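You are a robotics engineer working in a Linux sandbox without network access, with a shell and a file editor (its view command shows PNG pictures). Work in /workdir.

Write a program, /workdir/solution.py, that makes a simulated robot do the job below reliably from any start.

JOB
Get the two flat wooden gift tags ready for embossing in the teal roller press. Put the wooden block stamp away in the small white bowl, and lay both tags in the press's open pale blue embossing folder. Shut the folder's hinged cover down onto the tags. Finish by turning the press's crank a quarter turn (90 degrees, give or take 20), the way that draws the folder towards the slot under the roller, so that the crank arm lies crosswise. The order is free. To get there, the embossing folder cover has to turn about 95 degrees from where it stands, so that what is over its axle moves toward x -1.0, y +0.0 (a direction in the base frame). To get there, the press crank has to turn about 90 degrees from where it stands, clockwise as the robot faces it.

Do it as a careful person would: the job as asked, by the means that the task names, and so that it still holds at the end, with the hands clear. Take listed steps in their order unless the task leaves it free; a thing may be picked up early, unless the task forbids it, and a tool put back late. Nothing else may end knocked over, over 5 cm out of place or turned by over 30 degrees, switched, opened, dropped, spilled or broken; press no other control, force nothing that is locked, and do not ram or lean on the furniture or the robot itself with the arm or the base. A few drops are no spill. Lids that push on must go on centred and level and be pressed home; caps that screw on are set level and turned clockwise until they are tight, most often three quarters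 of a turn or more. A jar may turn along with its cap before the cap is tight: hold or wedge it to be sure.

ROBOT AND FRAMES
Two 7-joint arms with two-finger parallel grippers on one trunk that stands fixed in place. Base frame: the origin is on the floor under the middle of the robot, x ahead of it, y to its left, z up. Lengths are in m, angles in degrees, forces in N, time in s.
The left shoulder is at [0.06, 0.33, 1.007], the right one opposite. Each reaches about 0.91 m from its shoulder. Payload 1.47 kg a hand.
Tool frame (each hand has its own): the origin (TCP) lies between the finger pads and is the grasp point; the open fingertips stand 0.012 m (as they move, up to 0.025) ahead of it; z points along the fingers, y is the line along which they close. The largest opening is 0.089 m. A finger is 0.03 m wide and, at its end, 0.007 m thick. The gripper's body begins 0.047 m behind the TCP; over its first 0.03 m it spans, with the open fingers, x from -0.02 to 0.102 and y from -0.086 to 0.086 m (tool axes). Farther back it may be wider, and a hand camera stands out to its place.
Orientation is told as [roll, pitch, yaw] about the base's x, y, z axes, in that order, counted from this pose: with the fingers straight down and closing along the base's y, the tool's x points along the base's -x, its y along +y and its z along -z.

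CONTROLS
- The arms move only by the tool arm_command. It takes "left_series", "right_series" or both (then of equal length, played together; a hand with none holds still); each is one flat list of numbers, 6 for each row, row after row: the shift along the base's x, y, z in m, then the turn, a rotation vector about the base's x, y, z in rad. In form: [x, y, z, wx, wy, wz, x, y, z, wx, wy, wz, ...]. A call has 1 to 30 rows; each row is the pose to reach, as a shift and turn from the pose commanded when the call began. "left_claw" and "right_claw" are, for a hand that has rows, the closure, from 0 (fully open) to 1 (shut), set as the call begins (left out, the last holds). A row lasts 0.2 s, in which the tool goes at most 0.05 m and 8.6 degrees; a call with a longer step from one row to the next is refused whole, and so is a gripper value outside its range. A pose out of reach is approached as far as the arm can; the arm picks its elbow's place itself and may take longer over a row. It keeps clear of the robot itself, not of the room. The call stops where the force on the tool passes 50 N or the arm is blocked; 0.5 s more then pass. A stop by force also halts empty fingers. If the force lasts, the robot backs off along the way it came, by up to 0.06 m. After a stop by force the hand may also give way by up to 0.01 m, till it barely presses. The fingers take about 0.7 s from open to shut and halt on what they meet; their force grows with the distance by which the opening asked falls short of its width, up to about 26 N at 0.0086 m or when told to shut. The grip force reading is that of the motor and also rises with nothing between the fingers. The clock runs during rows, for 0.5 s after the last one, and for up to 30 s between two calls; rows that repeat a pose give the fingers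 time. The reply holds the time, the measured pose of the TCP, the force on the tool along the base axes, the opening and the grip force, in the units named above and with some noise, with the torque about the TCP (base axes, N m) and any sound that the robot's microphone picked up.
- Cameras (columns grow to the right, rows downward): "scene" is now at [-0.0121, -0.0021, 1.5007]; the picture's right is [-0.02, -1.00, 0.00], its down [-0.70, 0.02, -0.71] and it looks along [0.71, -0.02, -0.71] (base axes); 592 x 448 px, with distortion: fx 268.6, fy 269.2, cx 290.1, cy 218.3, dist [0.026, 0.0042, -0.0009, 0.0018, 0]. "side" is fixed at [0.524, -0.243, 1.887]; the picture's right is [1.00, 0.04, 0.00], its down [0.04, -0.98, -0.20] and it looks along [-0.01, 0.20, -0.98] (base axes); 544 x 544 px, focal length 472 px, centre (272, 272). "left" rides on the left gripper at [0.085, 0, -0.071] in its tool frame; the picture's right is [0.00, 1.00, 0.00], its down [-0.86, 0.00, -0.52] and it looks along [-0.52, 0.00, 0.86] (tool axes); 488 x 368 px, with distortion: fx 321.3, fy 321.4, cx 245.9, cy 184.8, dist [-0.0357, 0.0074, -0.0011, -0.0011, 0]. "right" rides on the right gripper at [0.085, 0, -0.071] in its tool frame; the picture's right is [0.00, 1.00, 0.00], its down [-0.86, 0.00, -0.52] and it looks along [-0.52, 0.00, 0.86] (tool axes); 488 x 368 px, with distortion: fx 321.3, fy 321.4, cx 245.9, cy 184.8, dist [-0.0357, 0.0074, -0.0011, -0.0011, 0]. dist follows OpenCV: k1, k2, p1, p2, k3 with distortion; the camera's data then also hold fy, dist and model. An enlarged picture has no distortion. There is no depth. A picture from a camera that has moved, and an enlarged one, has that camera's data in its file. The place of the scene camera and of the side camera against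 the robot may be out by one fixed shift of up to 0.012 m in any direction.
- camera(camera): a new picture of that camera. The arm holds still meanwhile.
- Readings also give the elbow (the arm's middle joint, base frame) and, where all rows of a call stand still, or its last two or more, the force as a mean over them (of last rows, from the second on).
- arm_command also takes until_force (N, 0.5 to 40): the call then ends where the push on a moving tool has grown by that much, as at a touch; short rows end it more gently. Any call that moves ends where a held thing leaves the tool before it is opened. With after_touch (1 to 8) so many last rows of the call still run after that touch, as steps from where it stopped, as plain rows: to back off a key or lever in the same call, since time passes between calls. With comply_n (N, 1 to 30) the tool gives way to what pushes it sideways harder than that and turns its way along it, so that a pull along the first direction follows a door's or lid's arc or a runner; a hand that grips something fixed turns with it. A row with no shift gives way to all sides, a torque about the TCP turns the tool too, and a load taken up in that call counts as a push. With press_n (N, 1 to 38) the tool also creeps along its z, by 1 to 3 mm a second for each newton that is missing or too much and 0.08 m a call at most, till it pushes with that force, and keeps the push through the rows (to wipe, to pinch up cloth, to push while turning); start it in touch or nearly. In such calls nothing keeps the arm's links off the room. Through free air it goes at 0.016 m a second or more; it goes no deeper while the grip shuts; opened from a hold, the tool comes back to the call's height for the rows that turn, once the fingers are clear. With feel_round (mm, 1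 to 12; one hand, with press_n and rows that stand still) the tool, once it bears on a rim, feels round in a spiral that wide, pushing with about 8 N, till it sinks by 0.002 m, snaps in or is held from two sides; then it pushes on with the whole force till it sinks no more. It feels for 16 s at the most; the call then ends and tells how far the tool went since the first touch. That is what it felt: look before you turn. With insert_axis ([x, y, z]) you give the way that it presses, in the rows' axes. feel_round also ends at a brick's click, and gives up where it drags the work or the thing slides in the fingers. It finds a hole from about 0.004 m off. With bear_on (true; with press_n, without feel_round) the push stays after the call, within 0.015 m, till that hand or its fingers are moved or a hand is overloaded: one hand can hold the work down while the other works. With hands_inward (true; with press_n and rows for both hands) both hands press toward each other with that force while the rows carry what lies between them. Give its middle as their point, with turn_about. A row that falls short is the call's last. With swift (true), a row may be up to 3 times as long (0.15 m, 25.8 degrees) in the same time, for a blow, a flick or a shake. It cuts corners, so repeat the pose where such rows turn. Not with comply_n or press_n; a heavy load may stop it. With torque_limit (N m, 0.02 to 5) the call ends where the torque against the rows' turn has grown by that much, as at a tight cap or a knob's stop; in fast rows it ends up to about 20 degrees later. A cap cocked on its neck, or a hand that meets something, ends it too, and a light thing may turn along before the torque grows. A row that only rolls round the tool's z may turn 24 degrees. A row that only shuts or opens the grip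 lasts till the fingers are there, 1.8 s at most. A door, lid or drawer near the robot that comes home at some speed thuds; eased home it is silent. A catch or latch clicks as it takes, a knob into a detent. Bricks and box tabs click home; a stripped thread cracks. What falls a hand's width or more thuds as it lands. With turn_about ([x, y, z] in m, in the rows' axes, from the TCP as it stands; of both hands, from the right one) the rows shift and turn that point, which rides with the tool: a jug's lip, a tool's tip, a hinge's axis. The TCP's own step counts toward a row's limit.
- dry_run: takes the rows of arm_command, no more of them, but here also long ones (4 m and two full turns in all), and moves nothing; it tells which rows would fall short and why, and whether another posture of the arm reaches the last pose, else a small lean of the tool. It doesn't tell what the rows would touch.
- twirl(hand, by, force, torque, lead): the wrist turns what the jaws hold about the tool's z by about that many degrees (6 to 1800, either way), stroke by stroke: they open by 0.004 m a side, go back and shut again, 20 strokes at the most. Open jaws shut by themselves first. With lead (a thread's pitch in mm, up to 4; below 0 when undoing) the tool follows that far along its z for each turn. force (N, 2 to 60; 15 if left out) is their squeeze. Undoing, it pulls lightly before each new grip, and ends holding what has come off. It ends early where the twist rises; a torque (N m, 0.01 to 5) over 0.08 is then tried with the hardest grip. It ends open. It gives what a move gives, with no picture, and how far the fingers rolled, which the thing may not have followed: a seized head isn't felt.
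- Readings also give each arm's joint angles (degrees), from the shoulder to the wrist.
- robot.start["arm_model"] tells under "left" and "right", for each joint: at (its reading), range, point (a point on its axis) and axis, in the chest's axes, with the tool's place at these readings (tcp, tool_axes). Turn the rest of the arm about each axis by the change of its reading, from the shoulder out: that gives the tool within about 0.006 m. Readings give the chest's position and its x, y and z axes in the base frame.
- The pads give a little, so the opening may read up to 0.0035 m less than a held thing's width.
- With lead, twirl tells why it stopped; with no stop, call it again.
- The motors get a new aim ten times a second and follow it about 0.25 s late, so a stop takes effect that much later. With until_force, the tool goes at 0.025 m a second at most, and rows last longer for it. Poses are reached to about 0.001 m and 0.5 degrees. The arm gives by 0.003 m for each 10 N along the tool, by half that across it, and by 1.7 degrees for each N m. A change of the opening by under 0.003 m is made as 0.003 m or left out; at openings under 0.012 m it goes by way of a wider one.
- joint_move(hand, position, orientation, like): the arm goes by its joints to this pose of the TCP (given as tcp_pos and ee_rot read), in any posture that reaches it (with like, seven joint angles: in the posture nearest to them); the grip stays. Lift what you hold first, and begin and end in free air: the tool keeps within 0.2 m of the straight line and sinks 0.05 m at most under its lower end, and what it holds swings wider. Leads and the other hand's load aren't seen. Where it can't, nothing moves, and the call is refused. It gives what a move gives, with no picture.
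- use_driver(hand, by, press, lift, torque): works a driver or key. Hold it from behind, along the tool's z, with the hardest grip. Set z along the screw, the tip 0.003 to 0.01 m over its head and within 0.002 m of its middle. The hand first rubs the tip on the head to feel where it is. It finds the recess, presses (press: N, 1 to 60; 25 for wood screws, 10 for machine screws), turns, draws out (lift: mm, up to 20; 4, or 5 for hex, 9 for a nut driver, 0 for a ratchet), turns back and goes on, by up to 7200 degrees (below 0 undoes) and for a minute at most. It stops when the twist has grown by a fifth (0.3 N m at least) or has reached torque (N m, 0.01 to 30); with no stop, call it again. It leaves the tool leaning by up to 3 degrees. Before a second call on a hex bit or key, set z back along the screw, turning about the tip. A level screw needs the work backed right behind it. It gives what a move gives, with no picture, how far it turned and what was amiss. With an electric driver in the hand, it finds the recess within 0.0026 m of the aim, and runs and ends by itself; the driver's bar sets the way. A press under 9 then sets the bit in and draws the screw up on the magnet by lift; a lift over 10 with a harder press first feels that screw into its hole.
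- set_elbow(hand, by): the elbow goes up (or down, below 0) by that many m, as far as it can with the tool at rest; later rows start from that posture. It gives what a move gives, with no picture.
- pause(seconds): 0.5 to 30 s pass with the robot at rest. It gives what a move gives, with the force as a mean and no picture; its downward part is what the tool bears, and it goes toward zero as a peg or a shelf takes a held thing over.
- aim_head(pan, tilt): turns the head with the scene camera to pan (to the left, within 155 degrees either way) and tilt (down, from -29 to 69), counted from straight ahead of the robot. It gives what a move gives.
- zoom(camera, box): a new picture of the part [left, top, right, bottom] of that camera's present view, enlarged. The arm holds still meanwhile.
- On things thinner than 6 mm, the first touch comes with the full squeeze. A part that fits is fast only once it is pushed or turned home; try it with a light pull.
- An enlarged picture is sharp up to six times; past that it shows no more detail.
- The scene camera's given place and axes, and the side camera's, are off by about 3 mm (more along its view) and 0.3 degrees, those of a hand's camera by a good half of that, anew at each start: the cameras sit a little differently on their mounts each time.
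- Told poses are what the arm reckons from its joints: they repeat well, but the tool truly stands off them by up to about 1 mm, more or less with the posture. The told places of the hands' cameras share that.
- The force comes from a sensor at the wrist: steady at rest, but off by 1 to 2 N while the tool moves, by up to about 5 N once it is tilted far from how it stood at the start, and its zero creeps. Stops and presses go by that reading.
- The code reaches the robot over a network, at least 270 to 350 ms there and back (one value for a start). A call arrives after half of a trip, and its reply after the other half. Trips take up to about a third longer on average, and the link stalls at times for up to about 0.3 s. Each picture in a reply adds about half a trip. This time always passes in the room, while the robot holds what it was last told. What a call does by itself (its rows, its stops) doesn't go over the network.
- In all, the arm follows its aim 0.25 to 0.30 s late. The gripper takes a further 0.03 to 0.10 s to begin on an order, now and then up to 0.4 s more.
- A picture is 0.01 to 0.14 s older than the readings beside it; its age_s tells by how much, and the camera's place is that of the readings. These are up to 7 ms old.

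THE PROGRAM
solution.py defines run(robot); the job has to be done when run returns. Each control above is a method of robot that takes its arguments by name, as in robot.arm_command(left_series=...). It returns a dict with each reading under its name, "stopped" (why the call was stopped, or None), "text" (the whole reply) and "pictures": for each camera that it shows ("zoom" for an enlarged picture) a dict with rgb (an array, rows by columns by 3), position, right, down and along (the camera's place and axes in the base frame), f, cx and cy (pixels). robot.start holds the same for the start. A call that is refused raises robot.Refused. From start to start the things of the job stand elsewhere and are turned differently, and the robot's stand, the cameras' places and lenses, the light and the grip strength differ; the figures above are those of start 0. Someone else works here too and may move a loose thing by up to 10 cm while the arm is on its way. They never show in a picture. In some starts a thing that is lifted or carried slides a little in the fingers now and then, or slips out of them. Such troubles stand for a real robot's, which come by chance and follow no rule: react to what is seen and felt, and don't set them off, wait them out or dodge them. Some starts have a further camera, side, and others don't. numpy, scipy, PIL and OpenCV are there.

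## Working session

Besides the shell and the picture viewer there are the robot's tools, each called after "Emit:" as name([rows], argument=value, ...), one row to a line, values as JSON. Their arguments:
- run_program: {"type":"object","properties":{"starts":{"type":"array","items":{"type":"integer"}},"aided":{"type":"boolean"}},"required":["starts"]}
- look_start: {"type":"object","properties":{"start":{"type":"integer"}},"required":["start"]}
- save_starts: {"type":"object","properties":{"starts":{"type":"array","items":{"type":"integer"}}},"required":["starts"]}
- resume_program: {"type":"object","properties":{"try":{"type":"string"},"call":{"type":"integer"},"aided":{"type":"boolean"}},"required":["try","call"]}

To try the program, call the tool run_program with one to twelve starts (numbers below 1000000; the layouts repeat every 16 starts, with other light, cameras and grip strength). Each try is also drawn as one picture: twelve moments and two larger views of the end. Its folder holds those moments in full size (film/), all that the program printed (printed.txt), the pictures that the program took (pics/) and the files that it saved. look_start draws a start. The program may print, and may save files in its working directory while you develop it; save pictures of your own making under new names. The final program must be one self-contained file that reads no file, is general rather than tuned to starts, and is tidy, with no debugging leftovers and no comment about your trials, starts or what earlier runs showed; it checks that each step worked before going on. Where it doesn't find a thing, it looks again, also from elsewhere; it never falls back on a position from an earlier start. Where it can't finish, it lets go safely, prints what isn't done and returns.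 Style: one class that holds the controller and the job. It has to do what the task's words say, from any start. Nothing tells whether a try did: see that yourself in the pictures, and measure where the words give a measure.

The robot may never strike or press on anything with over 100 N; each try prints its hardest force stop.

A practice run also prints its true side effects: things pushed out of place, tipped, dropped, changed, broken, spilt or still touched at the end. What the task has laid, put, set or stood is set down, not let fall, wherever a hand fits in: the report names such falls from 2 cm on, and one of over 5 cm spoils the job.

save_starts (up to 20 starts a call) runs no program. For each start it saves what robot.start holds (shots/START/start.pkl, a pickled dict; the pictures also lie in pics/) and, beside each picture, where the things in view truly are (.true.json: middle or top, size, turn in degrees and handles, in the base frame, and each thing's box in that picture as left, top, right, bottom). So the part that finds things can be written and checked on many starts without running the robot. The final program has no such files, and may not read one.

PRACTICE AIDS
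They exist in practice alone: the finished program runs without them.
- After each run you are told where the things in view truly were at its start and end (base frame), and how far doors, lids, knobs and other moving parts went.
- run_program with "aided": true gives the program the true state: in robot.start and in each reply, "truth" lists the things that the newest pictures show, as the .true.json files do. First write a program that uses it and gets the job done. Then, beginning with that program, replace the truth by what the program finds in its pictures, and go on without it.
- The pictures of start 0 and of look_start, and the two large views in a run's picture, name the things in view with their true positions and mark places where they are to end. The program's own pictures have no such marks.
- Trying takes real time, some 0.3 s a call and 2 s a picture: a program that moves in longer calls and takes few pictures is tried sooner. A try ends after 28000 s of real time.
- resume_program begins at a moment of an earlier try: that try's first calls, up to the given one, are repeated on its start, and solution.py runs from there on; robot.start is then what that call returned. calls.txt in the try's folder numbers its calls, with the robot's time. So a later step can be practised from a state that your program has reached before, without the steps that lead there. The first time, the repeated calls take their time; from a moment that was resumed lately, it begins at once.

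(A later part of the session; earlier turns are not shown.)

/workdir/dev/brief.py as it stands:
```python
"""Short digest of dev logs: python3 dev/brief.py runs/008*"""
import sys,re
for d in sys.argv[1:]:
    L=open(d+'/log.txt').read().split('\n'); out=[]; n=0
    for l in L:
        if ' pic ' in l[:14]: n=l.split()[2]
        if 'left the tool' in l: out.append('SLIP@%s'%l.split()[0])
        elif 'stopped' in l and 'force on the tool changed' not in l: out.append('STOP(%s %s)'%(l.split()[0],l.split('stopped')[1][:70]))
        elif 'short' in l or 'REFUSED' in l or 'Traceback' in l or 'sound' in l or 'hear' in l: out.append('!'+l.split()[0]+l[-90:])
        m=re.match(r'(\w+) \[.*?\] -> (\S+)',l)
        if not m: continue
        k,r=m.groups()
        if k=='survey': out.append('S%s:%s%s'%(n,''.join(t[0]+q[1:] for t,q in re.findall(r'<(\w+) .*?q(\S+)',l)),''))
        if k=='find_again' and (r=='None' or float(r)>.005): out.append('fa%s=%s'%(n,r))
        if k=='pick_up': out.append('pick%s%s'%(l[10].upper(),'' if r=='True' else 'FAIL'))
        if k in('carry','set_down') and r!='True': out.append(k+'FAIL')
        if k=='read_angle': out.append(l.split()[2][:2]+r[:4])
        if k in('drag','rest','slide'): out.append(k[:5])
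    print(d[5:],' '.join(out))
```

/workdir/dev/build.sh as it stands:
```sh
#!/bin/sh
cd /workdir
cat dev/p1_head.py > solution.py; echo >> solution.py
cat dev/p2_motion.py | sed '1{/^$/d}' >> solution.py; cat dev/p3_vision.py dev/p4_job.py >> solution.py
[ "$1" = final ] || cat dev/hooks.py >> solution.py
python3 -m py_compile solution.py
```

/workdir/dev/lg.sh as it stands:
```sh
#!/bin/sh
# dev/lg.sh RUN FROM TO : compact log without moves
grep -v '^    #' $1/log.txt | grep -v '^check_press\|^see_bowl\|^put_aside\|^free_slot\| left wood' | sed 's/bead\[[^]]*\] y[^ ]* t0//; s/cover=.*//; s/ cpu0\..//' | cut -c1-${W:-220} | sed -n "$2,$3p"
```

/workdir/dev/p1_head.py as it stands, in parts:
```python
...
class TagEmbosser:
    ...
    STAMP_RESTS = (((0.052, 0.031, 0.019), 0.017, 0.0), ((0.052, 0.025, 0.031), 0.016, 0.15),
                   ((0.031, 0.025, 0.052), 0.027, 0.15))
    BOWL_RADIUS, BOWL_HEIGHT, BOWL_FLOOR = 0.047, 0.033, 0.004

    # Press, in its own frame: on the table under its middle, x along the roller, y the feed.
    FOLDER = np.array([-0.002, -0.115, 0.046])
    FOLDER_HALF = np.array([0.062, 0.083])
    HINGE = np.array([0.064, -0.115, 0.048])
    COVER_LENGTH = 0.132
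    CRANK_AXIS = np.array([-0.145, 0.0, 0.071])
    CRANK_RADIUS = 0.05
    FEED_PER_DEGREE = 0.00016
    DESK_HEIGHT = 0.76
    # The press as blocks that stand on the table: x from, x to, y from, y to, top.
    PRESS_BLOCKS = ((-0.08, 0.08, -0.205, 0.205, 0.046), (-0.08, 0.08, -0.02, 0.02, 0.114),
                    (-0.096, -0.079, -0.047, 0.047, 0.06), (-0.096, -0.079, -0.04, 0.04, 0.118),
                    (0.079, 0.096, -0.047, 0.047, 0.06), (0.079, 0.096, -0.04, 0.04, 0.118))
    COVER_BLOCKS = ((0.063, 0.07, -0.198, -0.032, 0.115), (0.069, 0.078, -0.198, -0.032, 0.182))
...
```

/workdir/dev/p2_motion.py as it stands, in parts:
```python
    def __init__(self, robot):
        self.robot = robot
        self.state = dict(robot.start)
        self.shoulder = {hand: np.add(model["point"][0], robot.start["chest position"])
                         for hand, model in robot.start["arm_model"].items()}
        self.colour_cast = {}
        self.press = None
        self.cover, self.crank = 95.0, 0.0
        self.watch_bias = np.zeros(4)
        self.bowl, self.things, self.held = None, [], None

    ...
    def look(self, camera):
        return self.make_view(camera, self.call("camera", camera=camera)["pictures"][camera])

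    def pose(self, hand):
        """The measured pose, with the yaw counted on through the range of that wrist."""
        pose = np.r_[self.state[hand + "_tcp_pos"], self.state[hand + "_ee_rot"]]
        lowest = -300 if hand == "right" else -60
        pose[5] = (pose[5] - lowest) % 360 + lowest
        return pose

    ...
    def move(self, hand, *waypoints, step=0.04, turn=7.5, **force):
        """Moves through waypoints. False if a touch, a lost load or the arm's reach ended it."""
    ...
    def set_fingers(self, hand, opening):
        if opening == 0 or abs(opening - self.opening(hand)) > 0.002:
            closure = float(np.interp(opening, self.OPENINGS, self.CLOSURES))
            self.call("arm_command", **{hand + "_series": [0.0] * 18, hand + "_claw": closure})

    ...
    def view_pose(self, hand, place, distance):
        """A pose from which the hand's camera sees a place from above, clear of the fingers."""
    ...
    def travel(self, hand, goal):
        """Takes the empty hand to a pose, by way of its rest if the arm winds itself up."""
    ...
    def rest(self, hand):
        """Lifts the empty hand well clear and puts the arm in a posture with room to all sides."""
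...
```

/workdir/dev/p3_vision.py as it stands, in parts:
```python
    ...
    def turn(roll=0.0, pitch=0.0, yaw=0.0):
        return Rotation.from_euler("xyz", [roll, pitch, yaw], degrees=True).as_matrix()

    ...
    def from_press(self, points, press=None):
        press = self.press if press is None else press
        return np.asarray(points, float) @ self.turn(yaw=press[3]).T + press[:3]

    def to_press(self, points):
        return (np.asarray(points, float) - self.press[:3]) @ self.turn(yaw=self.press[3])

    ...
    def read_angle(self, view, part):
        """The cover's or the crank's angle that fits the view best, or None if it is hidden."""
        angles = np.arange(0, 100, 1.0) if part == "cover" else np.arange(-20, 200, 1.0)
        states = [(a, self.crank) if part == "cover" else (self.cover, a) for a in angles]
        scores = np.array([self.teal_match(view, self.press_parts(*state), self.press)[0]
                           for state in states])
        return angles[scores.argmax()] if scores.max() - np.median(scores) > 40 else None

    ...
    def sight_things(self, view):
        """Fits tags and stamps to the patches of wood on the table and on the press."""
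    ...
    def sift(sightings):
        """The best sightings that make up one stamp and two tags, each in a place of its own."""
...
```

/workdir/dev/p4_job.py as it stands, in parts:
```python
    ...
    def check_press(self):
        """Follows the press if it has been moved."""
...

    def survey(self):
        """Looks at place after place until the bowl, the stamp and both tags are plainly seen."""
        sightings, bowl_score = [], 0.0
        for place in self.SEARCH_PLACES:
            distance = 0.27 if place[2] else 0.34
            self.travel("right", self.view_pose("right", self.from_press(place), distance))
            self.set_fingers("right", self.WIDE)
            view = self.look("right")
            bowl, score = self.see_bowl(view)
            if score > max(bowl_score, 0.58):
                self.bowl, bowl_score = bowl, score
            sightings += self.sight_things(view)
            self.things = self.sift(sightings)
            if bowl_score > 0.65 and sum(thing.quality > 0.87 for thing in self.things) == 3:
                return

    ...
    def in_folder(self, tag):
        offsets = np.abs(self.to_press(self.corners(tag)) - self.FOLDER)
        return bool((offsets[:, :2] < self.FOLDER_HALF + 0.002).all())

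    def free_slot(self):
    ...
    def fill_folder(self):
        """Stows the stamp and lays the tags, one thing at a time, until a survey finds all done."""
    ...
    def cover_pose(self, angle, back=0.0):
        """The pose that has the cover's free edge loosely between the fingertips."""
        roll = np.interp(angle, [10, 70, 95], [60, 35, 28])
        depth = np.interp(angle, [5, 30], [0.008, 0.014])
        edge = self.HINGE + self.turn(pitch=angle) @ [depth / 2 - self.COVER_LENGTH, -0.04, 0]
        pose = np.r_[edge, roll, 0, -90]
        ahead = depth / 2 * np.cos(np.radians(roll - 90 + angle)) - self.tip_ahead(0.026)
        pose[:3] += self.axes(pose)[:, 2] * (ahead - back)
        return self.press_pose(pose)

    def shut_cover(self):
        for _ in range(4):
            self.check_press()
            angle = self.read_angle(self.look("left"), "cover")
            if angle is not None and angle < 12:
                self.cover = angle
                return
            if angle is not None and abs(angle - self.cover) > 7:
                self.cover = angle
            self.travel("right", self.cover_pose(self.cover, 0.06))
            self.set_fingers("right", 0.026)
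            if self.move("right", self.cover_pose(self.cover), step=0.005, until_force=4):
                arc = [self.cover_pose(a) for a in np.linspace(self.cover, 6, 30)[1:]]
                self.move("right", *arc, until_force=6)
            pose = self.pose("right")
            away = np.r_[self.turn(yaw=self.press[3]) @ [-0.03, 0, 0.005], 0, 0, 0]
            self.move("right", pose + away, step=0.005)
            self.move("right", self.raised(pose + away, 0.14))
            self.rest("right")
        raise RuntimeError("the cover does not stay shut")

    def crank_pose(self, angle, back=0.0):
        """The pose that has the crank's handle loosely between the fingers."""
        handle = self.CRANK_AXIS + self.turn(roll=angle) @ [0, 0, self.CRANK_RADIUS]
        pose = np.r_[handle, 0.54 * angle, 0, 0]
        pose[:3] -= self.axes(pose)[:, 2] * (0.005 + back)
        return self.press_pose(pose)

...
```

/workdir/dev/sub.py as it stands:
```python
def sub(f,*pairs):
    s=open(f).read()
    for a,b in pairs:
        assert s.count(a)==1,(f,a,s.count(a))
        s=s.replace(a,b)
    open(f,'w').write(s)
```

Emit:
run_program(starts=[101,102,103,104,105,106,107,108])

```text
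start 101: the program ran to its end; ended at 258 s after 125 calls; force stops 0; side effects: none; picture: runs/017_start101/film.png
truly, at the start (base frame, m): wood block stamp middle [0.648, 0.035, 0.819], turned -90.0 degrees; bead dish middle [0.622, -0.457, 0.776], turned -34.0 degrees; plywood gift tag middle [0.666, -0.127, 0.761], turned -84.0 degrees; embossing folder top [0.658, 0.035, 0.806], turned -90.0 degrees; plywood gift tag middle [0.576, -0.186, 0.761], turned 98.0 degrees; embossing folder cover middle [0.73, 0.035, 0.876], turned to 95.0 degrees (shut 0.0, open 99.0); press crank middle [0.534, 0.15, 0.863], turned to 0.0 degrees (shut 0.0, open 360.0)
truly, at the end (base frame, m): wood block stamp middle [0.622, -0.458, 0.777], turned -89.0 degrees; bead dish middle [0.622, -0.457, 0.776], turned -34.0 degrees; plywood gift tag middle [0.65, 0.073, 0.807], turned 0.0 degrees; embossing folder top [0.658, 0.049, 0.806], turned -90.0 degrees; plywood gift tag middle [0.652, 0.003, 0.807], turned 180.0 degrees; embossing folder cover middle [0.657, 0.049, 0.813], turned to 3.5 degrees (shut 0.0, open 99.0); press crank middle [0.534, 0.118, 0.832], turned to 88.0 degrees (shut 0.0, open 360.0); press roller middle [0.66, 0.15, 0.831], turned to 40.2 degrees (shut 0.0, open 360.0); embossing press middle [0.66, 0.15, 0.819], turned -90.0 degrees; press bed middle [0.66, 0.049, 0.8], slid to 0.014 (shut 0.0, open 0.23); punch plunger middle [0.809, 0.37, 0.8], slid to -0.0 (shut 0.0, open 0.016); punch lever middle [0.841, 0.37, 0.808], turned to -9.0 degrees (shut -9.0, open 2.0); circle punch middle [0.841, 0.37, 0.784], turned -90.0 degrees
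truly, parts that move: embossing folder cover turns from 0 (shut) to 99 (open) degrees: 95 at the start, 3.5 to 95.1 on the way, 3.5 at the end; press crank turns from 0 (shut) to 360 (open) degrees: 0 at the start, 0 to 88 on the way, 88 at the end; press roller turns from 0 (shut) to 360 (open) degrees: 0 at the start, 0 to 40.2 on the way, 40.2 at the end; press bed slides from 0 (shut) to 230 (open) mm: 0 at the start, 0 to 14 on the way, 14 at the end; punch plunger slides from 0 (shut) to 16 (open) mm: -0 at the start, -0 to -0 on the way, -0 at the end; punch lever turns from -9 (shut) to 2 (open) degrees: -9 at the start, -9 to -9 on the way, -9 at the end
Done: stamp in the bowl, tags under the cover, crank crosswise.
clock 256.8 pics 39 calls 125

start 102: the program ran to its end; ended at 209 s after 108 calls; force stops 0; side effects: none; picture: runs/017_start102/film.png
truly, at the start (base frame, m): wood block stamp middle [0.648, 0.035, 0.819], turned -90.0 degrees; bead dish middle [0.641, -0.341, 0.776], turned 177.0 degrees; plywood gift tag middle [0.698, -0.134, 0.761], turned -119.0 degrees; embossing folder top [0.658, 0.035, 0.806], turned -90.0 degrees; plywood gift tag middle [0.589, -0.194, 0.761], turned 76.0 degrees; embossing folder cover middle [0.73, 0.035, 0.876], turned to 95.0 degrees (shut 0.0, open 99.0); press crank middle [0.534, 0.15, 0.863], turned to 0.0 degrees (shut 0.0, open 360.0)
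truly, at the end (base frame, m): wood block stamp middle [0.643, -0.345, 0.779], turned -91.0 degrees; bead dish middle [0.641, -0.341, 0.776], turned 178.0 degrees; plywood gift tag middle [0.65, 0.069, 0.807], turned -2.0 degrees; embossing folder top [0.658, 0.049, 0.806], turned -90.0 degrees; plywood gift tag middle [0.651, 0.001, 0.807], turned -180.0 degrees; embossing folder cover middle [0.657, 0.049, 0.813], turned to 3.4 degrees (shut 0.0, open 99.0); press crank middle [0.534, 0.118, 0.83], turned to 90.4 degrees (shut 0.0, open 360.0); press roller middle [0.66, 0.15, 0.831], turned to 41.4 degrees (shut 0.0, open 360.0); embossing press middle [0.66, 0.15, 0.819], turned -90.0 degrees; press bed middle [0.66, 0.049, 0.8], slid to 0.0144 (shut 0.0, open 0.23); punch plunger middle [0.809, 0.37, 0.8], slid to -0.0 (shut 0.0, open 0.016); punch lever middle [0.841, 0.37, 0.808], turned to -9.0 degrees (shut -9.0, open 2.0); circle punch middle [0.841, 0.37, 0.784], turned -90.0 degrees
truly, parts that move: embossing folder cover turns from 0 (shut) to 99 (open) degrees: 95 at the start, 3.4 to 95.1 on the way, 3.4 at the end; press crank turns from 0 (shut) to 360 (open) degrees: 0 at the start, 0 to 90.4 on the way, 90.4 at the end; press roller turns from 0 (shut) to 360 (open) degrees: 0 at the start, 0 to 41.4 on the way, 41.4 at the end; press bed slides from 0 (shut) to 230 (open) mm: 0 at the start, 0 to 14.4 on the way, 14.4 at the end; punch plunger slides from 0 (shut) to 16 (open) mm: -0 at the start, -0 to -0 on the way, -0 at the end; punch lever turns from -9 (shut) to 2 (open) degrees: -9 at the start, -9 to -9 on the way, -9 at the end
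Done: stamp in the bowl, tags under the cover, crank crosswise.
clock 208.3 pics 31 calls 108

start 103: the program ran to its end; ended at 243 s after 124 calls; force stops 0; side effects: none; picture: runs/017_start103/film.png
truly, at the start (base frame, m): wood block stamp middle [0.648, -0.015, 0.819], turned -90.0 degrees; bead dish middle [0.606, -0.356, 0.776], turned 151.0 degrees; plywood gift tag middle [0.717, -0.185, 0.761], turned -4.0 degrees; embossing folder top [0.658, -0.015, 0.806], turned -90.0 degrees; plywood gift tag middle [0.559, -0.176, 0.761], turned 88.0 degrees; embossing folder cover middle [0.73, -0.015, 0.876], turned to 95.0 degrees (shut 0.0, open 99.0); press crank middle [0.534, 0.1, 0.863], turned to 0.0 degrees (shut 0.0, open 360.0)
truly, at the end (base frame, m): wood block stamp middle [0.605, -0.357, 0.777], turned -90.0 degrees; bead dish middle [0.606, -0.356, 0.776], turned 151.0 degrees; plywood gift tag middle [0.654, -0.053, 0.807], turned -180.0 degrees; embossing folder top [0.658, -0.001, 0.806], turned -90.0 degrees; plywood gift tag middle [0.658, 0.022, 0.807], turned -180.0 degrees; embossing folder cover middle [0.657, -0.001, 0.814], turned to 4.2 degrees (shut 0.0, open 99.0); press crank middle [0.534, 0.068, 0.83], turned to 91.0 degrees (shut 0.0, open 360.0); press roller middle [0.66, 0.1, 0.831], turned to 41.6 degrees (shut 0.0, open 360.0); embossing press middle [0.66, 0.1, 0.819], turned -90.0 degrees; press bed middle [0.66, -0.001, 0.8], slid to 0.0145 (shut 0.0, open 0.23); punch plunger middle [0.809, 0.32, 0.8], slid to -0.0 (shut 0.0, open 0.016); punch lever middle [0.841, 0.32, 0.808], turned to -9.0 degrees (shut -9.0, open 2.0); circle punch middle [0.841, 0.32, 0.784], turned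 -90.0 degrees
truly, parts that move: embossing folder cover turns from 0 (shut) to 99 (open) degrees: 95 at the start, 4.2 to 95.1 on the way, 4.2 at the end; press crank turns from 0 (shut) to 360 (open) degrees: 0 at the start, 0 to 91 on the way, 91 at the end; press roller turns from 0 (shut) to 360 (open) degrees: 0 at the start, 0 to 41.6 on the way, 41.6 at the end; press bed slides from 0 (shut) to 230 (open) mm: 0 at the start, 0 to 14.5 on the way, 14.5 at the end; punch plunger slides from 0 (shut) to 16 (open) mm: -0 at the start, -0 to -0 on the way, -0 at the end; punch lever turns from -9 (shut) to 2 (open) degrees: -9 at the start, -9 to -9 on the way, -9 at the end
Done: stamp in the bowl, tags under the cover, crank crosswise.
clock 241.9 pics 34 calls 124

start 104: the program ran to its end; ended at 256 s after 121 calls; force stops 0; side effects: none; picture: runs/017_start104/film.png
truly, at the start (base frame, m): wood block stamp middle [0.648, -0.015, 0.819], turned -90.0 degrees; bead dish middle [0.597, -0.489, 0.776], turned -95.0 degrees; plywood gift tag middle [0.63, -0.221, 0.761], turned -83.0 degrees; embossing folder top [0.658, -0.015, 0.806], turned -90.0 degrees; plywood gift tag middle [0.546, -0.208, 0.761], turned -129.0 degrees; embossing folder cover middle [0.73, -0.015, 0.876], turned to 95.0 degrees (shut 0.0, open 99.0); press crank middle [0.534, 0.1, 0.863], turned to 0.0 degrees (shut 0.0, open 360.0); press roller middle [0.66, 0.1, 0.831], turned to 0.0 degrees (shut 0.0, open 360.0)
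truly, at the end (base frame, m): wood block stamp middle [0.596, -0.491, 0.777], turned -89.0 degrees; bead dish middle [0.597, -0.489, 0.776], turned -95.0 degrees; plywood gift tag middle [0.652, -0.066, 0.807], turned 1.0 degrees; embossing folder top [0.658, -0.015, 0.806], turned -90.0 degrees; plywood gift tag middle [0.675, 0.026, 0.808], turned 0.0 degrees; embossing folder cover middle [0.661, -0.015, 0.832], turned to 20.1 degrees (shut 0.0, open 99.0); press crank middle [0.534, 0.1, 0.863], turned to 0.0 degrees (shut 0.0, open 360.0); press roller middle [0.66, 0.1, 0.831], turned to 0.0 degrees (shut 0.0, open 360.0); embossing press middle [0.66, 0.1, 0.819], turned -90.0 degrees; press bed middle [0.66, -0.015, 0.8], slid to 0.0 (shut 0.0, open 0.23)
truly, parts that move: embossing folder cover turns from 0 (shut) to 99 (open) degrees: 95 at the start, 20.1 to 95.1 on the way, 20.1 at the end; press crank turns from 0 (shut) to 360 (open) degrees: 0 at the start, 0 to 0 on the way, 0 at the end; press roller turns from 0 (shut) to 360 (open) degrees: 0 at the start, 0 to 0 on the way, 0 at the end; press bed slides from 0 (shut) to 230 (open) mm: 0 at the start, 0 to 0 on the way, 0 at the end; punch plunger slides from 0 (shut) to 16 (open) mm: -0 at the start, -0 to -0 on the way, -0 at the end; punch lever turns from -9 (shut) to 2 (open) degrees: -9 at the start, -9 to -9 on the way, -9 at the end
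Stopped, as the cover does not stay shut. Not done: shut the cover; turn the crank
clock 255.9 pics 34 calls 121

start 105: the program ran to its end; ended at 229 s after 117 calls; force stops 0; side effects: none; picture: runs/017_start105/film.png
truly, at the start (base frame, m): wood block stamp middle [0.648, 0.035, 0.819], turned -90.0 degrees; bead dish middle [0.655, -0.485, 0.776], turned -70.0 degrees; plywood gift tag middle [0.626, -0.144, 0.761], turned -136.0 degrees; embossing folder top [0.658, 0.035, 0.806], turned -90.0 degrees; plywood gift tag middle [0.577, -0.282, 0.761], turned -106.0 degrees; embossing folder cover middle [0.73, 0.035, 0.876], turned to 95.0 degrees (shut 0.0, open 99.0); press crank middle [0.534, 0.15, 0.863], turned to 0.0 degrees (shut 0.0, open 360.0)
truly, at the end (base frame, m): wood block stamp middle [0.654, -0.487, 0.777], turned -90.0 degrees; bead dish middle [0.655, -0.485, 0.776], turned -70.0 degrees; plywood gift tag middle [0.653, 0.069, 0.808], turned 0.0 degrees; embossing folder top [0.658, 0.05, 0.806], turned -90.0 degrees; plywood gift tag middle [0.651, -0.001, 0.807], turned 0.0 degrees; embossing folder cover middle [0.657, 0.05, 0.813], turned to 3.6 degrees (shut 0.0, open 99.0); press crank middle [0.534, 0.118, 0.829], turned to 93.4 degrees (shut 0.0, open 360.0); press roller middle [0.66, 0.15, 0.831], turned to 42.8 degrees (shut 0.0, open 360.0); embossing press middle [0.66, 0.15, 0.819], turned -90.0 degrees; press bed middle [0.66, 0.05, 0.8], slid to 0.0149 (shut 0.0, open 0.23); punch plunger middle [0.809, 0.37, 0.8], slid to -0.0 (shut 0.0, open 0.016); punch lever middle [0.841, 0.37, 0.808], turned to -9.0 degrees (shut -9.0, open 2.0)
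truly, parts that move: embossing folder cover turns from 0 (shut) to 99 (open) degrees: 95 at the start, 3.6 to 95.1 on the way, 3.6 at the end; press crank turns from 0 (shut) to 360 (open) degrees: 0 at the start, 0 to 93.4 on the way, 93.4 at the end; press roller turns from 0 (shut) to 360 (open) degrees: 0 at the start, 0 to 42.8 on the way, 42.8 at the end; press bed slides from 0 (shut) to 230 (open) mm: 0 at the start, 0 to 14.9 on the way, 14.9 at the end; punch plunger slides from 0 (shut) to 16 (open) mm: -0 at the start, -0 to -0 on the way, -0 at the end; punch lever turns from -9 (shut) to 2 (open) degrees: -9 at the start, -9 to -9 on the way, -9 at the end
Done: stamp in the bowl, tags under the cover, crank crosswise.
clock 228.4 pics 35 calls 117

start 106: the program ran to its end; ended at 230 s after 118 calls; force stops 0; side effects: none; picture: runs/017_start106/film.png
truly, at the start (base frame, m): wood block stamp middle [0.598, -0.015, 0.819], turned -90.0 degrees; bead dish middle [0.643, -0.498, 0.776], turned -157.0 degrees; plywood gift tag middle [0.525, -0.228, 0.761], turned 57.0 degrees; embossing folder top [0.608, -0.015, 0.806], turned -90.0 degrees; plywood gift tag middle [0.56, -0.333, 0.761], turned 176.0 degrees; embossing folder cover middle [0.68, -0.015, 0.876], turned to 95.0 degrees (shut 0.0, open 99.0); press crank middle [0.484, 0.1, 0.863], turned to 0.0 degrees (shut 0.0, open 360.0); press roller middle [0.61, 0.1, 0.831], turned to 0.0 degrees (shut 0.0, open 360.0)
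truly, at the end (base frame, m): wood block stamp middle [0.643, -0.499, 0.777], turned -90.0 degrees; bead dish middle [0.643, -0.498, 0.776], turned -157.0 degrees; plywood gift tag middle [0.601, 0.023, 0.807], turned -180.0 degrees; embossing folder top [0.608, -0.001, 0.806], turned -90.0 degrees; plywood gift tag middle [0.602, -0.047, 0.808], turned 1.0 degrees; embossing folder cover middle [0.607, -0.001, 0.813], turned to 3.5 degrees (shut 0.0, open 99.0); press crank middle [0.484, 0.068, 0.831], turned to 89.8 degrees (shut 0.0, open 360.0); press roller middle [0.61, 0.1, 0.831], turned to 41.1 degrees (shut 0.0, open 360.0); embossing press middle [0.61, 0.1, 0.819], turned -90.0 degrees; press bed middle [0.61, -0.001, 0.8], slid to 0.0143 (shut 0.0, open 0.23); punch lever middle [0.791, 0.32, 0.808], turned to -9.0 degrees (shut -9.0, open 2.0); crinkled foil piece middle [0.833, -0.436, 0.762], its own corners [[0.773, -0.381, 0.76], [0.8, -0.493, 0.764], [0.894, -0.489, 0.764], [0.866, -0.365, 0.761]], 100% lying open; silicone mat middle [0.817, -0.484, 0.761], its own corners [[0.724, -0.434, 0.761], [0.767, -0.577, 0.761], [0.91, -0.533, 0.761], [0.866, -0.39, 0.761]], 100% lying open; circle punch middle [0.791, 0.32, 0.784], turned -90.0 degrees; white backing paper middle [0.845, -0.442, 0.763], its own corners [[0.784, -0.38, 0.761], [0.829, -0.472, 0.778], [0.905, -0.507, 0.767], [0.872, -0.36, 0.761]], 95% lying open
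truly, parts that move: embossing folder cover turns from 0 (shut) to 99 (open) degrees: 95 at the start, 3.5 to 95.1 on the way, 3.5 at the end; press crank turns from 0 (shut) to 360 (open) degrees: 0 at the start, 0 to 89.8 on the way, 89.8 at the end; press roller turns from 0 (shut) to 360 (open) degrees: 0 at the start, 0 to 41.1 on the way, 41.1 at the end; press bed slides from 0 (shut) to 230 (open) mm: 0 at the start, 0 to 14.3 on the way, 14.3 at the end; punch plunger slides from 0 (shut) to 16 (open) mm: -0 at the start, -0 to -0 on the way, -0 at the end; punch lever turns from -9 (shut) to 2 (open) degrees: -9 at the start, -9 to -9 on the way, -9 at the end
Done: stamp in the bowl, tags under the cover, crank crosswise.
clock 229.8 pics 35 calls 118

start 107: the program ran to its end; ended at 256 s after 128 calls; force stops 0; side effects: none; picture: runs/017_start107/film.png
truly, at the start (base frame, m): wood block stamp middle [0.648, -0.015, 0.819], turned -90.0 degrees; bead dish middle [0.6, -0.456, 0.776], turned -96.0 degrees; plywood gift tag middle [0.68, -0.19, 0.761], turned 0.0 degrees; embossing folder top [0.658, -0.015, 0.806], turned -90.0 degrees; plywood gift tag middle [0.573, -0.167, 0.761], turned 161.0 degrees; embossing folder cover middle [0.73, -0.015, 0.876], turned to 95.0 degrees (shut 0.0, open 99.0); press crank middle [0.534, 0.1, 0.863], turned to 0.0 degrees (shut 0.0, open 360.0)
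truly, at the end (base frame, m): wood block stamp middle [0.599, -0.457, 0.777], turned -100.0 degrees; bead dish middle [0.6, -0.456, 0.776], turned -96.0 degrees; plywood gift tag middle [0.651, -0.049, 0.807], turned -179.0 degrees; embossing folder top [0.658, -0.001, 0.806], turned -90.0 degrees; plywood gift tag middle [0.649, 0.021, 0.807], turned 180.0 degrees; embossing folder cover middle [0.657, -0.001, 0.813], turned to 3.4 degrees (shut 0.0, open 99.0); press crank middle [0.534, 0.068, 0.83], turned to 90.6 degrees (shut 0.0, open 360.0); press roller middle [0.66, 0.1, 0.831], turned to 41.5 degrees (shut 0.0, open 360.0); embossing press middle [0.66, 0.1, 0.819], turned -90.0 degrees; press bed middle [0.66, -0.001, 0.8], slid to 0.0145 (shut 0.0, open 0.23); punch plunger middle [0.809, 0.32, 0.8], slid to -0.0 (shut 0.0, open 0.016); punch lever middle [0.841, 0.32, 0.808], turned to -9.0 degrees (shut -9.0, open 2.0)
truly, parts that move: embossing folder cover turns from 0 (shut) to 99 (open) degrees: 95 at the start, 3.4 to 95.1 on the way, 3.4 at the end; press crank turns from 0 (shut) to 360 (open) degrees: 0 at the start, 0 to 90.6 on the way, 90.6 at the end; press roller turns from 0 (shut) to 360 (open) degrees: 0 at the start, 0 to 41.5 on the way, 41.5 at the end; press bed slides from 0 (shut) to 230 (open) mm: 0 at the start, 0 to 14.5 on the way, 14.5 at the end; punch plunger slides from 0 (shut) to 16 (open) mm: -0 at the start, -0 to -0 on the way, -0 at the end; punch lever turns from -9 (shut) to 2 (open) degrees: -9 at the start, -9 to -9 on the way, -9 at the end
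Done: stamp in the bowl, tags under the cover, crank crosswise.
clock 254.8 pics 37 calls 128

start 108: the program ran to its end; ended at 216 s after 111 calls; force stops 0; side effects: none; picture: runs/017_start108/film.png
truly, at the start (base frame, m): wood block stamp middle [0.598, 0.035, 0.819], turned -90.0 degrees; bead dish middle [0.64, -0.376, 0.776], turned 120.0 degrees; plywood gift tag middle [0.643, -0.155, 0.761], turned -140.0 degrees; embossing folder top [0.608, 0.035, 0.806], turned -90.0 degrees; plywood gift tag middle [0.483, -0.207, 0.761], turned 95.0 degrees; embossing folder cover middle [0.68, 0.035, 0.876], turned to 95.0 degrees (shut 0.0, open 99.0); press crank middle [0.484, 0.15, 0.863], turned to 0.0 degrees (shut 0.0, open 360.0); press roller middle [0.61, 0.15, 0.831], turned to 0.0 degrees (shut 0.0, open 360.0); embossing press middle [0.61, 0.15, 0.819], turned -90.0 degrees
truly, at the end (base frame, m): wood block stamp middle [0.64, -0.379, 0.778], turned -90.0 degrees; bead dish middle [0.64, -0.376, 0.776], turned 120.0 degrees; plywood gift tag middle [0.603, 0.067, 0.808], turned 0.0 degrees; embossing folder top [0.608, 0.05, 0.806], turned -90.0 degrees; plywood gift tag middle [0.603, -0.004, 0.807], turned 180.0 degrees; embossing folder cover middle [0.607, 0.05, 0.813], turned to 3.7 degrees (shut 0.0, open 99.0); press crank middle [0.484, 0.118, 0.828], turned to 94.0 degrees (shut 0.0, open 360.0); press roller middle [0.61, 0.15, 0.831], turned to 43.0 degrees (shut 0.0, open 360.0); embossing press middle [0.61, 0.15, 0.819], turned -90.0 degrees; press bed middle [0.61, 0.05, 0.8], slid to 0.015 (shut 0.0, open 0.23); punch plunger middle [0.759, 0.37, 0.8], slid to -0.0 (shut 0.0, open 0.016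); punch lever middle [0.791, 0.37, 0.808], turned to -9.0 degrees (shut -9.0, open 2.0); silicone mat middle [0.817, -0.434, 0.761], its own corners [[0.724, -0.384, 0.761], [0.767, -0.527, 0.761], [0.91, -0.483, 0.761], [0.866, -0.34, 0.761]], 100% lying open; crinkled foil piece middle [0.833, -0.386, 0.762], its own corners [[0.773, -0.331, 0.76], [0.8, -0.443, 0.764], [0.894, -0.439, 0.764], [0.866, -0.315, 0.761]], 100% lying open; white backing paper middle [0.845, -0.392, 0.763], its own corners [[0.784, -0.33, 0.761], [0.83, -0.422, 0.778], [0.905, -0.457, 0.767], [0.872, -0.31, 0.761]], 95% lying open; printed backing paper middle [0.815, -0.498, 0.764], its own corners [[0.768, -0.489, 0.77], [0.769, -0.558, 0.761], [0.863, -0.556, 0.76], [0.862, -0.488, 0.77]], 77% lying open
truly, parts that move: embossing folder cover turns from 0 (shut) to 99 (open) degrees: 95 at the start, 3.7 to 95.1 on the way, 3.7 at the end; press crank turns from 0 (shut) to 360 (open) degrees: 0 at the start, 0 to 94 on the way, 94 at the end; press roller turns from 0 (shut) to 360 (open) degrees: 0 at the start, 0 to 43 on the way, 43 at the end; press bed slides from 0 (shut) to 230 (open) mm: 0 at the start, 0 to 15 on the way, 15 at the end; punch plunger slides from 0 (shut) to 16 (open) mm: -0 at the start, -0 to -0 on the way, -0 at the end; punch lever turns from -9 (shut) to 2 (open) degrees: -9 at the start, -9 to -9 on the way, -9 at the end
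Done: stamp in the bowl, tags under the cover, crank crosswise.
clock 215.4 pics 32 calls 111
```

```bash
cd /workdir && python3 dev/brief.py runs/017*; W=200 dev/lg.sh runs/017_start104 22 70 | grep -v ' pic '
```

```text
017_start101 rest S6:s.00t.00t.00 fa7=0.0051 fa8=None pickSFAIL S12:s.00t.00t.00 fa13=0.0053 pickS S19:t.00t.00s.97 fa20=0.0055 pickT S26:t.00t.00s.96 pickT S33:t.00t.00s.94 co92.0 rest co4.00 rest cr-1.0 cr82.0
017_start102 rest S5:s.00t.00t.00 pickS S12:t.00t.00s.00 pickT SLIP@#48 set_downFAIL S18:t.00t.00s.89 pickT S25:t.00t.00s.00 co94.0 rest co4.00 rest cr-1.0 cr82.0
017_start103 rest S5:s.00t.00t.00 pickS S11:t.00t.00s.97 pickT S17:t.00t.00s.96 pickT SLIP@#66 carryFAIL S22:t.00t.00s.96 pickT S28:t.00t.00s.99 co93.0 rest co4.00 rest cr-1.0 cr92.0
017_start104 rest S5:s.00t.00t.00 pickS S12:t.00t.00s.99 pickT S19:t.00t.00s.00 pickT S26:t.00t.00s.00 co95.0 rest co25.0 rest co23.0 rest co21.0 rest
017_start105 rest S6:s.00t.00t.00 pickS S13:t.00t.00s.00 fa15=0.0676 pickT S22:t.00t.00s.00 pickT S29:t.99t.00s.00 co94.0 rest co4.00 rest cr-1.0 cr96.0
017_start106 rest S6:s.00t.00t.00 pickS S13:t.00s.00t.00 pickT S20:t.00t.00s.00 fa22=0.0577 pickT S29:t.00t.00s.00 co92.0 rest co4.00 rest cr-1.0 cr80.0
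017_start107 rest S5:s.00t.00t.00 pickS SLIP@#20 carryFAIL S10:t.00s.00t.00 pickS S17:t.00t.00s.00 pickT S24:t.00t.00s.00 pickT S31:t.00t.00s.00 co93.0 rest co4.00 rest cr-1.0 cr86.0
017_start108 rest S5:s.00t.00t.00 pickS S12:t.00t.00s.92 pickT S19:t.00t.00s.89 pickT S26:t.00t.00s.90 co95.0 rest co5.00 rest cr-1.0 cr97.0
survey [] -> None bowl=[0.5948, -0.4873, 0.7936] things=[<tag [ 0.5435 -0.2094  0.7621] y231 q1.00 h0.003>, <tag [ 0.6272 -0.222   0.7621] y277 q1.00 h0.003>, <stamp [ 0.5948 -0.4901  0.7816] y92 q0.9
find_again [<tag [ 0.5449 -0.2082  0.7621] y231 q1.00 h0.003>] -> 0.0020
find_again [<tag [ 0.5449 -0.2084  0.7621] y231 q1.00 h0.003>] -> 0.0003
approach [<tag [ 0.5449 -0.2084  0.7621] y231 q1.00 h0.003>] -> {'pose': '[0.5449, -0.2084, 0.779, 0.0, 0.0, -128.612]', 'opening': '0.0720', 'width': '0.0560'}
pick_up [<tag [ 0.5449 -0.2084  0.7614] y231 q1.00 h0.003>] -> True held=<held c[-0.0004  0.      0.0206] w0.0561>
plan_laying [[-0.008, -0.093, 0.046]] -> [0.6522, 0.0055, 0.828, 0.0, 0.0, 0.1151]
carry [[0.6522, 0.0055, 0.828, 0.0, 0.0, 0.1151]] -> True
check_load [view] -> None held=<held c[0.0008 0.     0.0216] w0.0561>
plan_laying [[-0.008, -0.093, 0.046]] -> [0.6533, 0.0055, 0.8291, 0.0, 0.0, 0.1151]
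set_down [[0.6533, 0.0055, 0.8291, 0.0, 0.0, 0.1151], 0.0080] -> True
survey [] -> None bowl=[0.5953, -0.4873, 0.7929] things=[<tag [0.6522 0.0053 0.8074] y0 q1.00 h0.003>, <tag [ 0.6272 -0.2217  0.7614] y277 q1.00 h0.003>, <stamp [ 0.5943 -0.4908  0.7809] y91 q1.00 h0.
find_again [<tag [ 0.6283 -0.2221  0.7614] y277 q1.00 h0.003>] -> 0.0012
find_again [<tag [ 0.6288 -0.2222  0.7614] y277 q1.00 h0.003>] -> 0.0005
approach [<tag [ 0.6288 -0.2222  0.7614] y277 q1.00 h0.003>] -> {'pose': '[0.6288, -0.2222, 0.7783, 0.0, 0.0, -83.0135]', 'opening': '0.0720', 'width': '0.0560'}
pick_up [<tag [ 0.6288 -0.2222  0.7613] y277 q1.00 h0.003>] -> True held=<held c[-0.      0.      0.0206] w0.0561>
plan_laying [[-0.008, -0.164, 0.046]] -> [0.6527, -0.0655, 0.8279, 0.0, 0.0, 0.1151]
carry [[0.6527, -0.0655, 0.8279, 0.0, 0.0, 0.1151]] -> True
check_load [view] -> None held=<held c[-0.0005  0.      0.0235] w0.0561>
plan_laying [[-0.008, -0.164, 0.046]] -> [0.6522, -0.0655, 0.8319, 0.0, 0.0, 0.1151]
set_down [[0.6522, -0.0655, 0.8319, 0.0, 0.0, 0.1151], 0.0080] -> True
survey [] -> None bowl=[0.5946, -0.4878, 0.7928] things=[<tag [0.6757 0.0246 0.8073] y1 q1.00 h0.003>, <tag [ 0.6516 -0.0678  0.8073] y1 q1.00 h0.003>, <stamp [ 0.5943 -0.4906  0.7808] y91 q1.00 h0.01
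fill_folder [] -> None press=[0.6604, 0.0985, 0.7598, 0.1151] cpu10.6
read_angle [view, cover] -> 95.0000
rest [right] -> None
read_angle [view, cover] -> 25.0000
rest [right] -> None
read_angle [view, cover] -> 23.0000
rest [right] -> None
```

```bash
cd /workdir && grep -n 'pic \(19\|2[0-9]\)\|#\(6[0-9]\|7[0-9]\|8[0-3]\) ' runs/017_start104/log.txt | cut -c1-95 | sed 's/F \[.*//' ; cat dev/mont.py | head -20; python3 dev/mont.py 4 480 runs/017_start104/v{17,18,22,23,24,27,28,29}.pkl
```

```text
92:  #59 pic 19 right
96:    #60 118.8 r n9 [0.6271, -0.2218, 0.8581] [0.0, -0.5, -83.1] 
97:    #61 120.5 r n3 [0.6271, -0.2216, 0.858] [0.0, -0.4, -83.1] 
98:  #62 pic 20 right
100:    #63 124.6 r n13 [0.6283, -0.2221, 0.7934] [0.1, 0.0, -83.0] 
101:  #64 pic 21 right
104:    #65 126.3 r n1 [0.6286, -0.2223, 0.7862] [0.1, 0.0, -83.0] 
105:    #66 128.6 r n8 [0.6294, -0.2222, 0.7782] [0.1, 0.0, -83.0] 
106:    #67 129.7 r n1 [0.6291, -0.222, 0.7814] [0.2, 0.0, -83.0] 
107:    #68 131.5 r n3 [0.6294, -0.2221, 0.7819] [0.1, 0.0, -83.0] 
111:    #69 133.2 r n3 [0.6288, -0.2224, 0.7954] [0.0, 0.1, -83.0] 
112:    #70 137.9 r n19 [0.6528, -0.065, 0.8453] [-0.1, 0.0, 0.0] 
114:  #71 pic 22 right
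117:    #72 139.6 r n1 [0.6527, -0.0652, 0.8453] [0.0, 0.0, 0.0] 
118:    #73 142.1 r n8 [0.6524, -0.0663, 0.828] [0.0, 0.0, 0.5] 
119:    #74 143.8 r n3 [0.6524, -0.0663, 0.8281] [0.0, 0.0, 0.5] 
120:    #75 145.6 r n4 [0.6516, -0.0662, 0.8583] [0.0, 0.0, 0.5] 
123:  #76 pic 23 left
125:    #77 148.3 r n6 [0.6316, -0.0255, 0.9831] [-0.1, 0.1, -18.4] 
126:    #78 150.0 r n3 [0.6316, -0.0253, 0.9829] [0.0, 0.1, -18.3] 
127:  #79 pic 24 right
128:    #80 153.9 r n8 [0.614, -0.2515, 1.0059] [0.2, 14.8, -35.6] 
129:  #81 pic 25 right
131:    #82 157.7 r n7 [0.6312, -0.4455, 1.0055] [-0.2, 15.2, -55.3] 
132:  #83 pic 26 right
137:  #84 pic 27 left
139:  #85 pic 28 left
151:  #95 pic 29 left
import sys,cv2,numpy as np,pickle
def mont(files,out='pics/v.png',cols=4,w=488,h=368):
    ims=[]
    for f in files:
        im=pickle.load(open(f,'rb'))['rgb'][:,:,::-1].copy() if f.endswith('pkl') else cv2.imread(f)
        im=cv2.resize(im,(w,h),interpolation=cv2.INTER_AREA if im.shape[1]>w else cv2.INTER_CUBIC); cv2.putText(im,'/'.join(f.split('/')[1:2]+f.split('/')[-1:])[-32:-4],(3,14),0,0.45,(0,0,255),1); ims.append(im)
    while len(ims)%cols: ims.append(np.zeros_like(ims[0]))
    cv2.imwrite(out,np.vstack([np.hstack(ims[i:i+cols]) for i in range(0,len(ims),cols)]))
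if __name__=='__main__':
    a=sys.argv[1:]; cols=int(a[0]); w=int(a[1]); mont(a[2:],cols=cols,w=w,h=w*368//488)
```

View /workdir/pics/v.png

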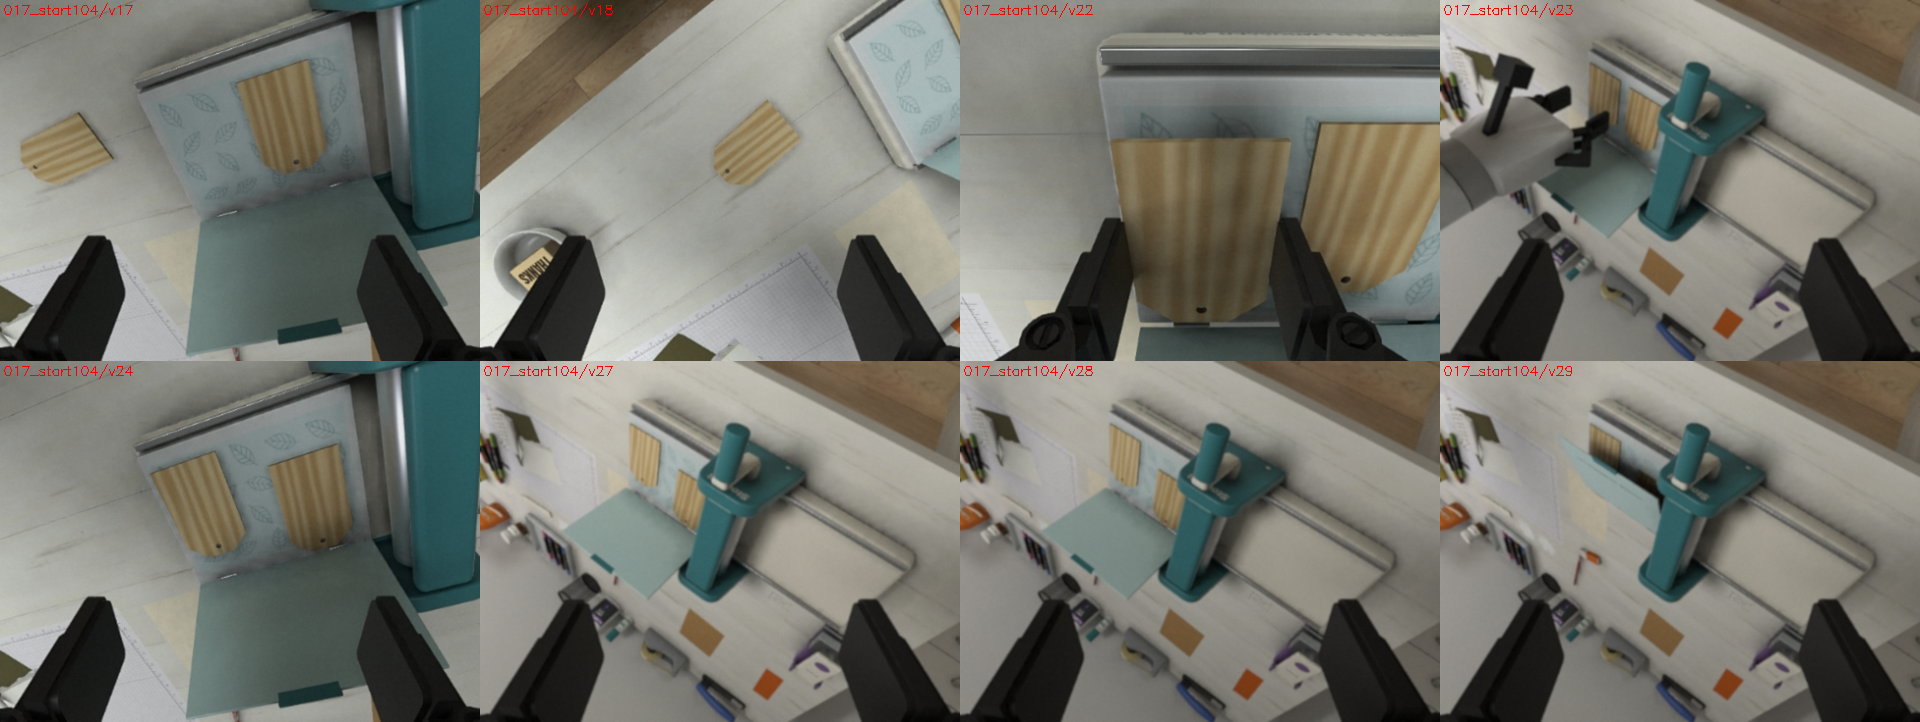

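```bash
cd /workdir && python3 - <<'E'
import sys,re; sys.path.insert(0,'dev')
from sub import sub
s=open('dev/p4_job.py').read()
a=s.index("    def shut_cover(self):"); b=s.index("    def crank_pose(")
s=s[:a]+'''    def swing_cover(self, goal):
        """Leads the cover to an angle by its edge, lets go and reads where it stands."""
        start = max(self.cover, 14)
        self.travel("right", self.cover_pose(start, 0.06))
        self.set_fingers("right", 0.026)
        if self.move("right", self.cover_pose(start), step=0.005, until_force=4):
            self.move("right", *map(self.cover_pose, np.linspace(start, goal, 30)[1:]), until_force=6)
        away = self.pose("right")
        away[:3] += self.turn(pitch=goal + 3, yaw=self.press[3]) @ [-0.03, 0, 0]
        self.move("right", away, step=0.005)
        self.rest("right")
        self.read_cover()

    def read_cover(self):
        angle = self.read_angle(self.look("left"), "cover")
        if angle is not None:
            self.cover = self.COVER_OPEN if abs(angle - self.COVER_OPEN) < 5 else angle

    def shut_cover(self):
        """Shuts the cover after a last look at the tags. If it stays ajar, it is opened again."""
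        self.check_press()
        self.read_cover()
        for attempt in range(7):
            if self.cover > 85:
                seen = self.sift(self.sight_things(self.look_at(self.SEARCH_PLACES[0])))
                if sum(thing.kind == "tag" and self.in_folder(thing) for thing in seen) < 2:
                    self.fill_folder()
                self.swing_cover(6)
            else:
                self.swing_cover(97)
            if self.cover < (9 if attempt < 3 else 13):
                return
        raise RuntimeError("the cover does not stay shut")

'''+s[b:]
open('dev/p4_job.py','w').write(s)
sub('dev/p4_job.py',
("depth = np.interp(angle, [5, 30], [0.008, 0.014])","depth = np.interp(angle, [6, 14], [0.008, 0.014])"),
('''    def survey(self):
''','''    def look_at(self, place):
        """The right hand's view of a place that is told in the press's frame."""
        distance = 0.27 if place[2] else 0.34
        self.travel("right", self.view_pose("right", self.from_press(place), distance))
        self.set_fingers("right", self.WIDE)
        return self.look("right")

    def survey(self):
'''),
('''            distance = 0.27 if place[2] else 0.34
            self.travel("right", self.view_pose("right", self.from_press(place), distance))
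            self.set_fingers("right", self.WIDE)
            view = self.look("right")
''','''            view = self.look_at(place)
'''),
('''        offsets = np.abs(self.to_press(self.corners(tag)) - self.FOLDER)
        return bool((offsets[:, :2] < self.FOLDER_HALF + 0.002).all())
''','''        """Whether a tag lies within the folder, and not so near the hinge that it props the cover."""
        corners = self.to_press(self.corners(tag))
        return bool((np.abs(corners - self.FOLDER)[:, :2] < self.FOLDER_HALF + 0.002).all()
                    and corners[:, 0].max() < self.HINGE[0] - 0.014)
'''))
sub('dev/p1_head.py',("    COVER_LENGTH = 0.132\n","    COVER_LENGTH, COVER_OPEN = 0.132, 95.0\n"))
sub('dev/p2_motion.py',("self.cover, self.crank = 95.0, 0.0","self.cover, self.crank = self.COVER_OPEN, 0.0"))
E
dev/build.sh; sed -n '78,81p;93,96p' runs/017_start104/calls.txt | cut -c1-100
```

```text
78 150.0 s arm_command
79 150.4 s camera
80 153.9 s arm_command
81 154.3 s camera
93 184.4 s arm_command
94 188.0 s joint_move
95 188.4 s camera
96 189.0 s camera
```

Emit:
resume_program(try="017_start104", call=79, aided=true)

```text
start 104: the program ran to its end; ended at 502 s after 164 calls; force stops 0; side effects: none; picture: runs/018_start104/film.png
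truly, at the start (base frame, m): wood block stamp middle [0.648, -0.015, 0.819], turned -90.0 degrees; bead dish middle [0.597, -0.489, 0.776], turned -95.0 degrees; plywood gift tag middle [0.63, -0.221, 0.761], turned -83.0 degrees; embossing folder top [0.658, -0.015, 0.806], turned -90.0 degrees; plywood gift tag middle [0.546, -0.208, 0.761], turned -129.0 degrees; embossing folder cover middle [0.73, -0.015, 0.876], turned to 95.0 degrees (shut 0.0, open 99.0); press crank middle [0.534, 0.1, 0.863], turned to 0.0 degrees (shut 0.0, open 360.0); press roller middle [0.66, 0.1, 0.831], turned to 0.0 degrees (shut 0.0, open 360.0)
truly, at the end (base frame, m): wood block stamp middle [0.596, -0.491, 0.777], turned -89.0 degrees; bead dish middle [0.597, -0.489, 0.776], turned -95.0 degrees; plywood gift tag middle [0.654, -0.05, 0.807], turned -180.0 degrees; embossing folder top [0.658, 0.0, 0.806], turned -90.0 degrees; plywood gift tag middle [0.653, 0.021, 0.808], turned 0.0 degrees; embossing folder cover middle [0.657, 0.0, 0.813], turned to 3.8 degrees (shut 0.0, open 99.0); press crank middle [0.534, 0.068, 0.83], turned to 91.8 degrees (shut 0.0, open 360.0); press roller middle [0.66, 0.1, 0.831], turned to 42.0 degrees (shut 0.0, open 360.0); embossing press middle [0.66, 0.1, 0.819], turned -90.0 degrees; press bed middle [0.66, 0.0, 0.8], slid to 0.0147 (shut 0.0, open 0.23); punch lever middle [0.841, 0.32, 0.808], turned to -9.0 degrees (shut -9.0, open 2.0); circle punch middle [0.841, 0.32, 0.784], turned -90.0 degrees
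truly, parts that move: embossing folder cover turns from 0 (shut) to 99 (open) degrees: 95 at the start, 3.8 to 96 on the way, 3.8 at the end; press crank turns from 0 (shut) to 360 (open) degrees: 0 at the start, 0 to 91.8 on the way, 91.8 at the end; press roller turns from 0 (shut) to 360 (open) degrees: 0 at the start, 0 to 42 on the way, 42 at the end; press bed slides from 0 (shut) to 230 (open) mm: 0 at the start, 0 to 14.7 on the way, 14.7 at the end; punch plunger slides from 0 (shut) to 16 (open) mm: -0 at the start, -0 to -0 on the way, -0 at the end; punch lever turns from -9 (shut) to 2 (open) degrees: -9 at the start, -9 to -9 on the way, -9 at the end
Done: stamp in the bowl, tags under the cover, crank crosswise.
clock 501.1 pics 47 calls 164
```

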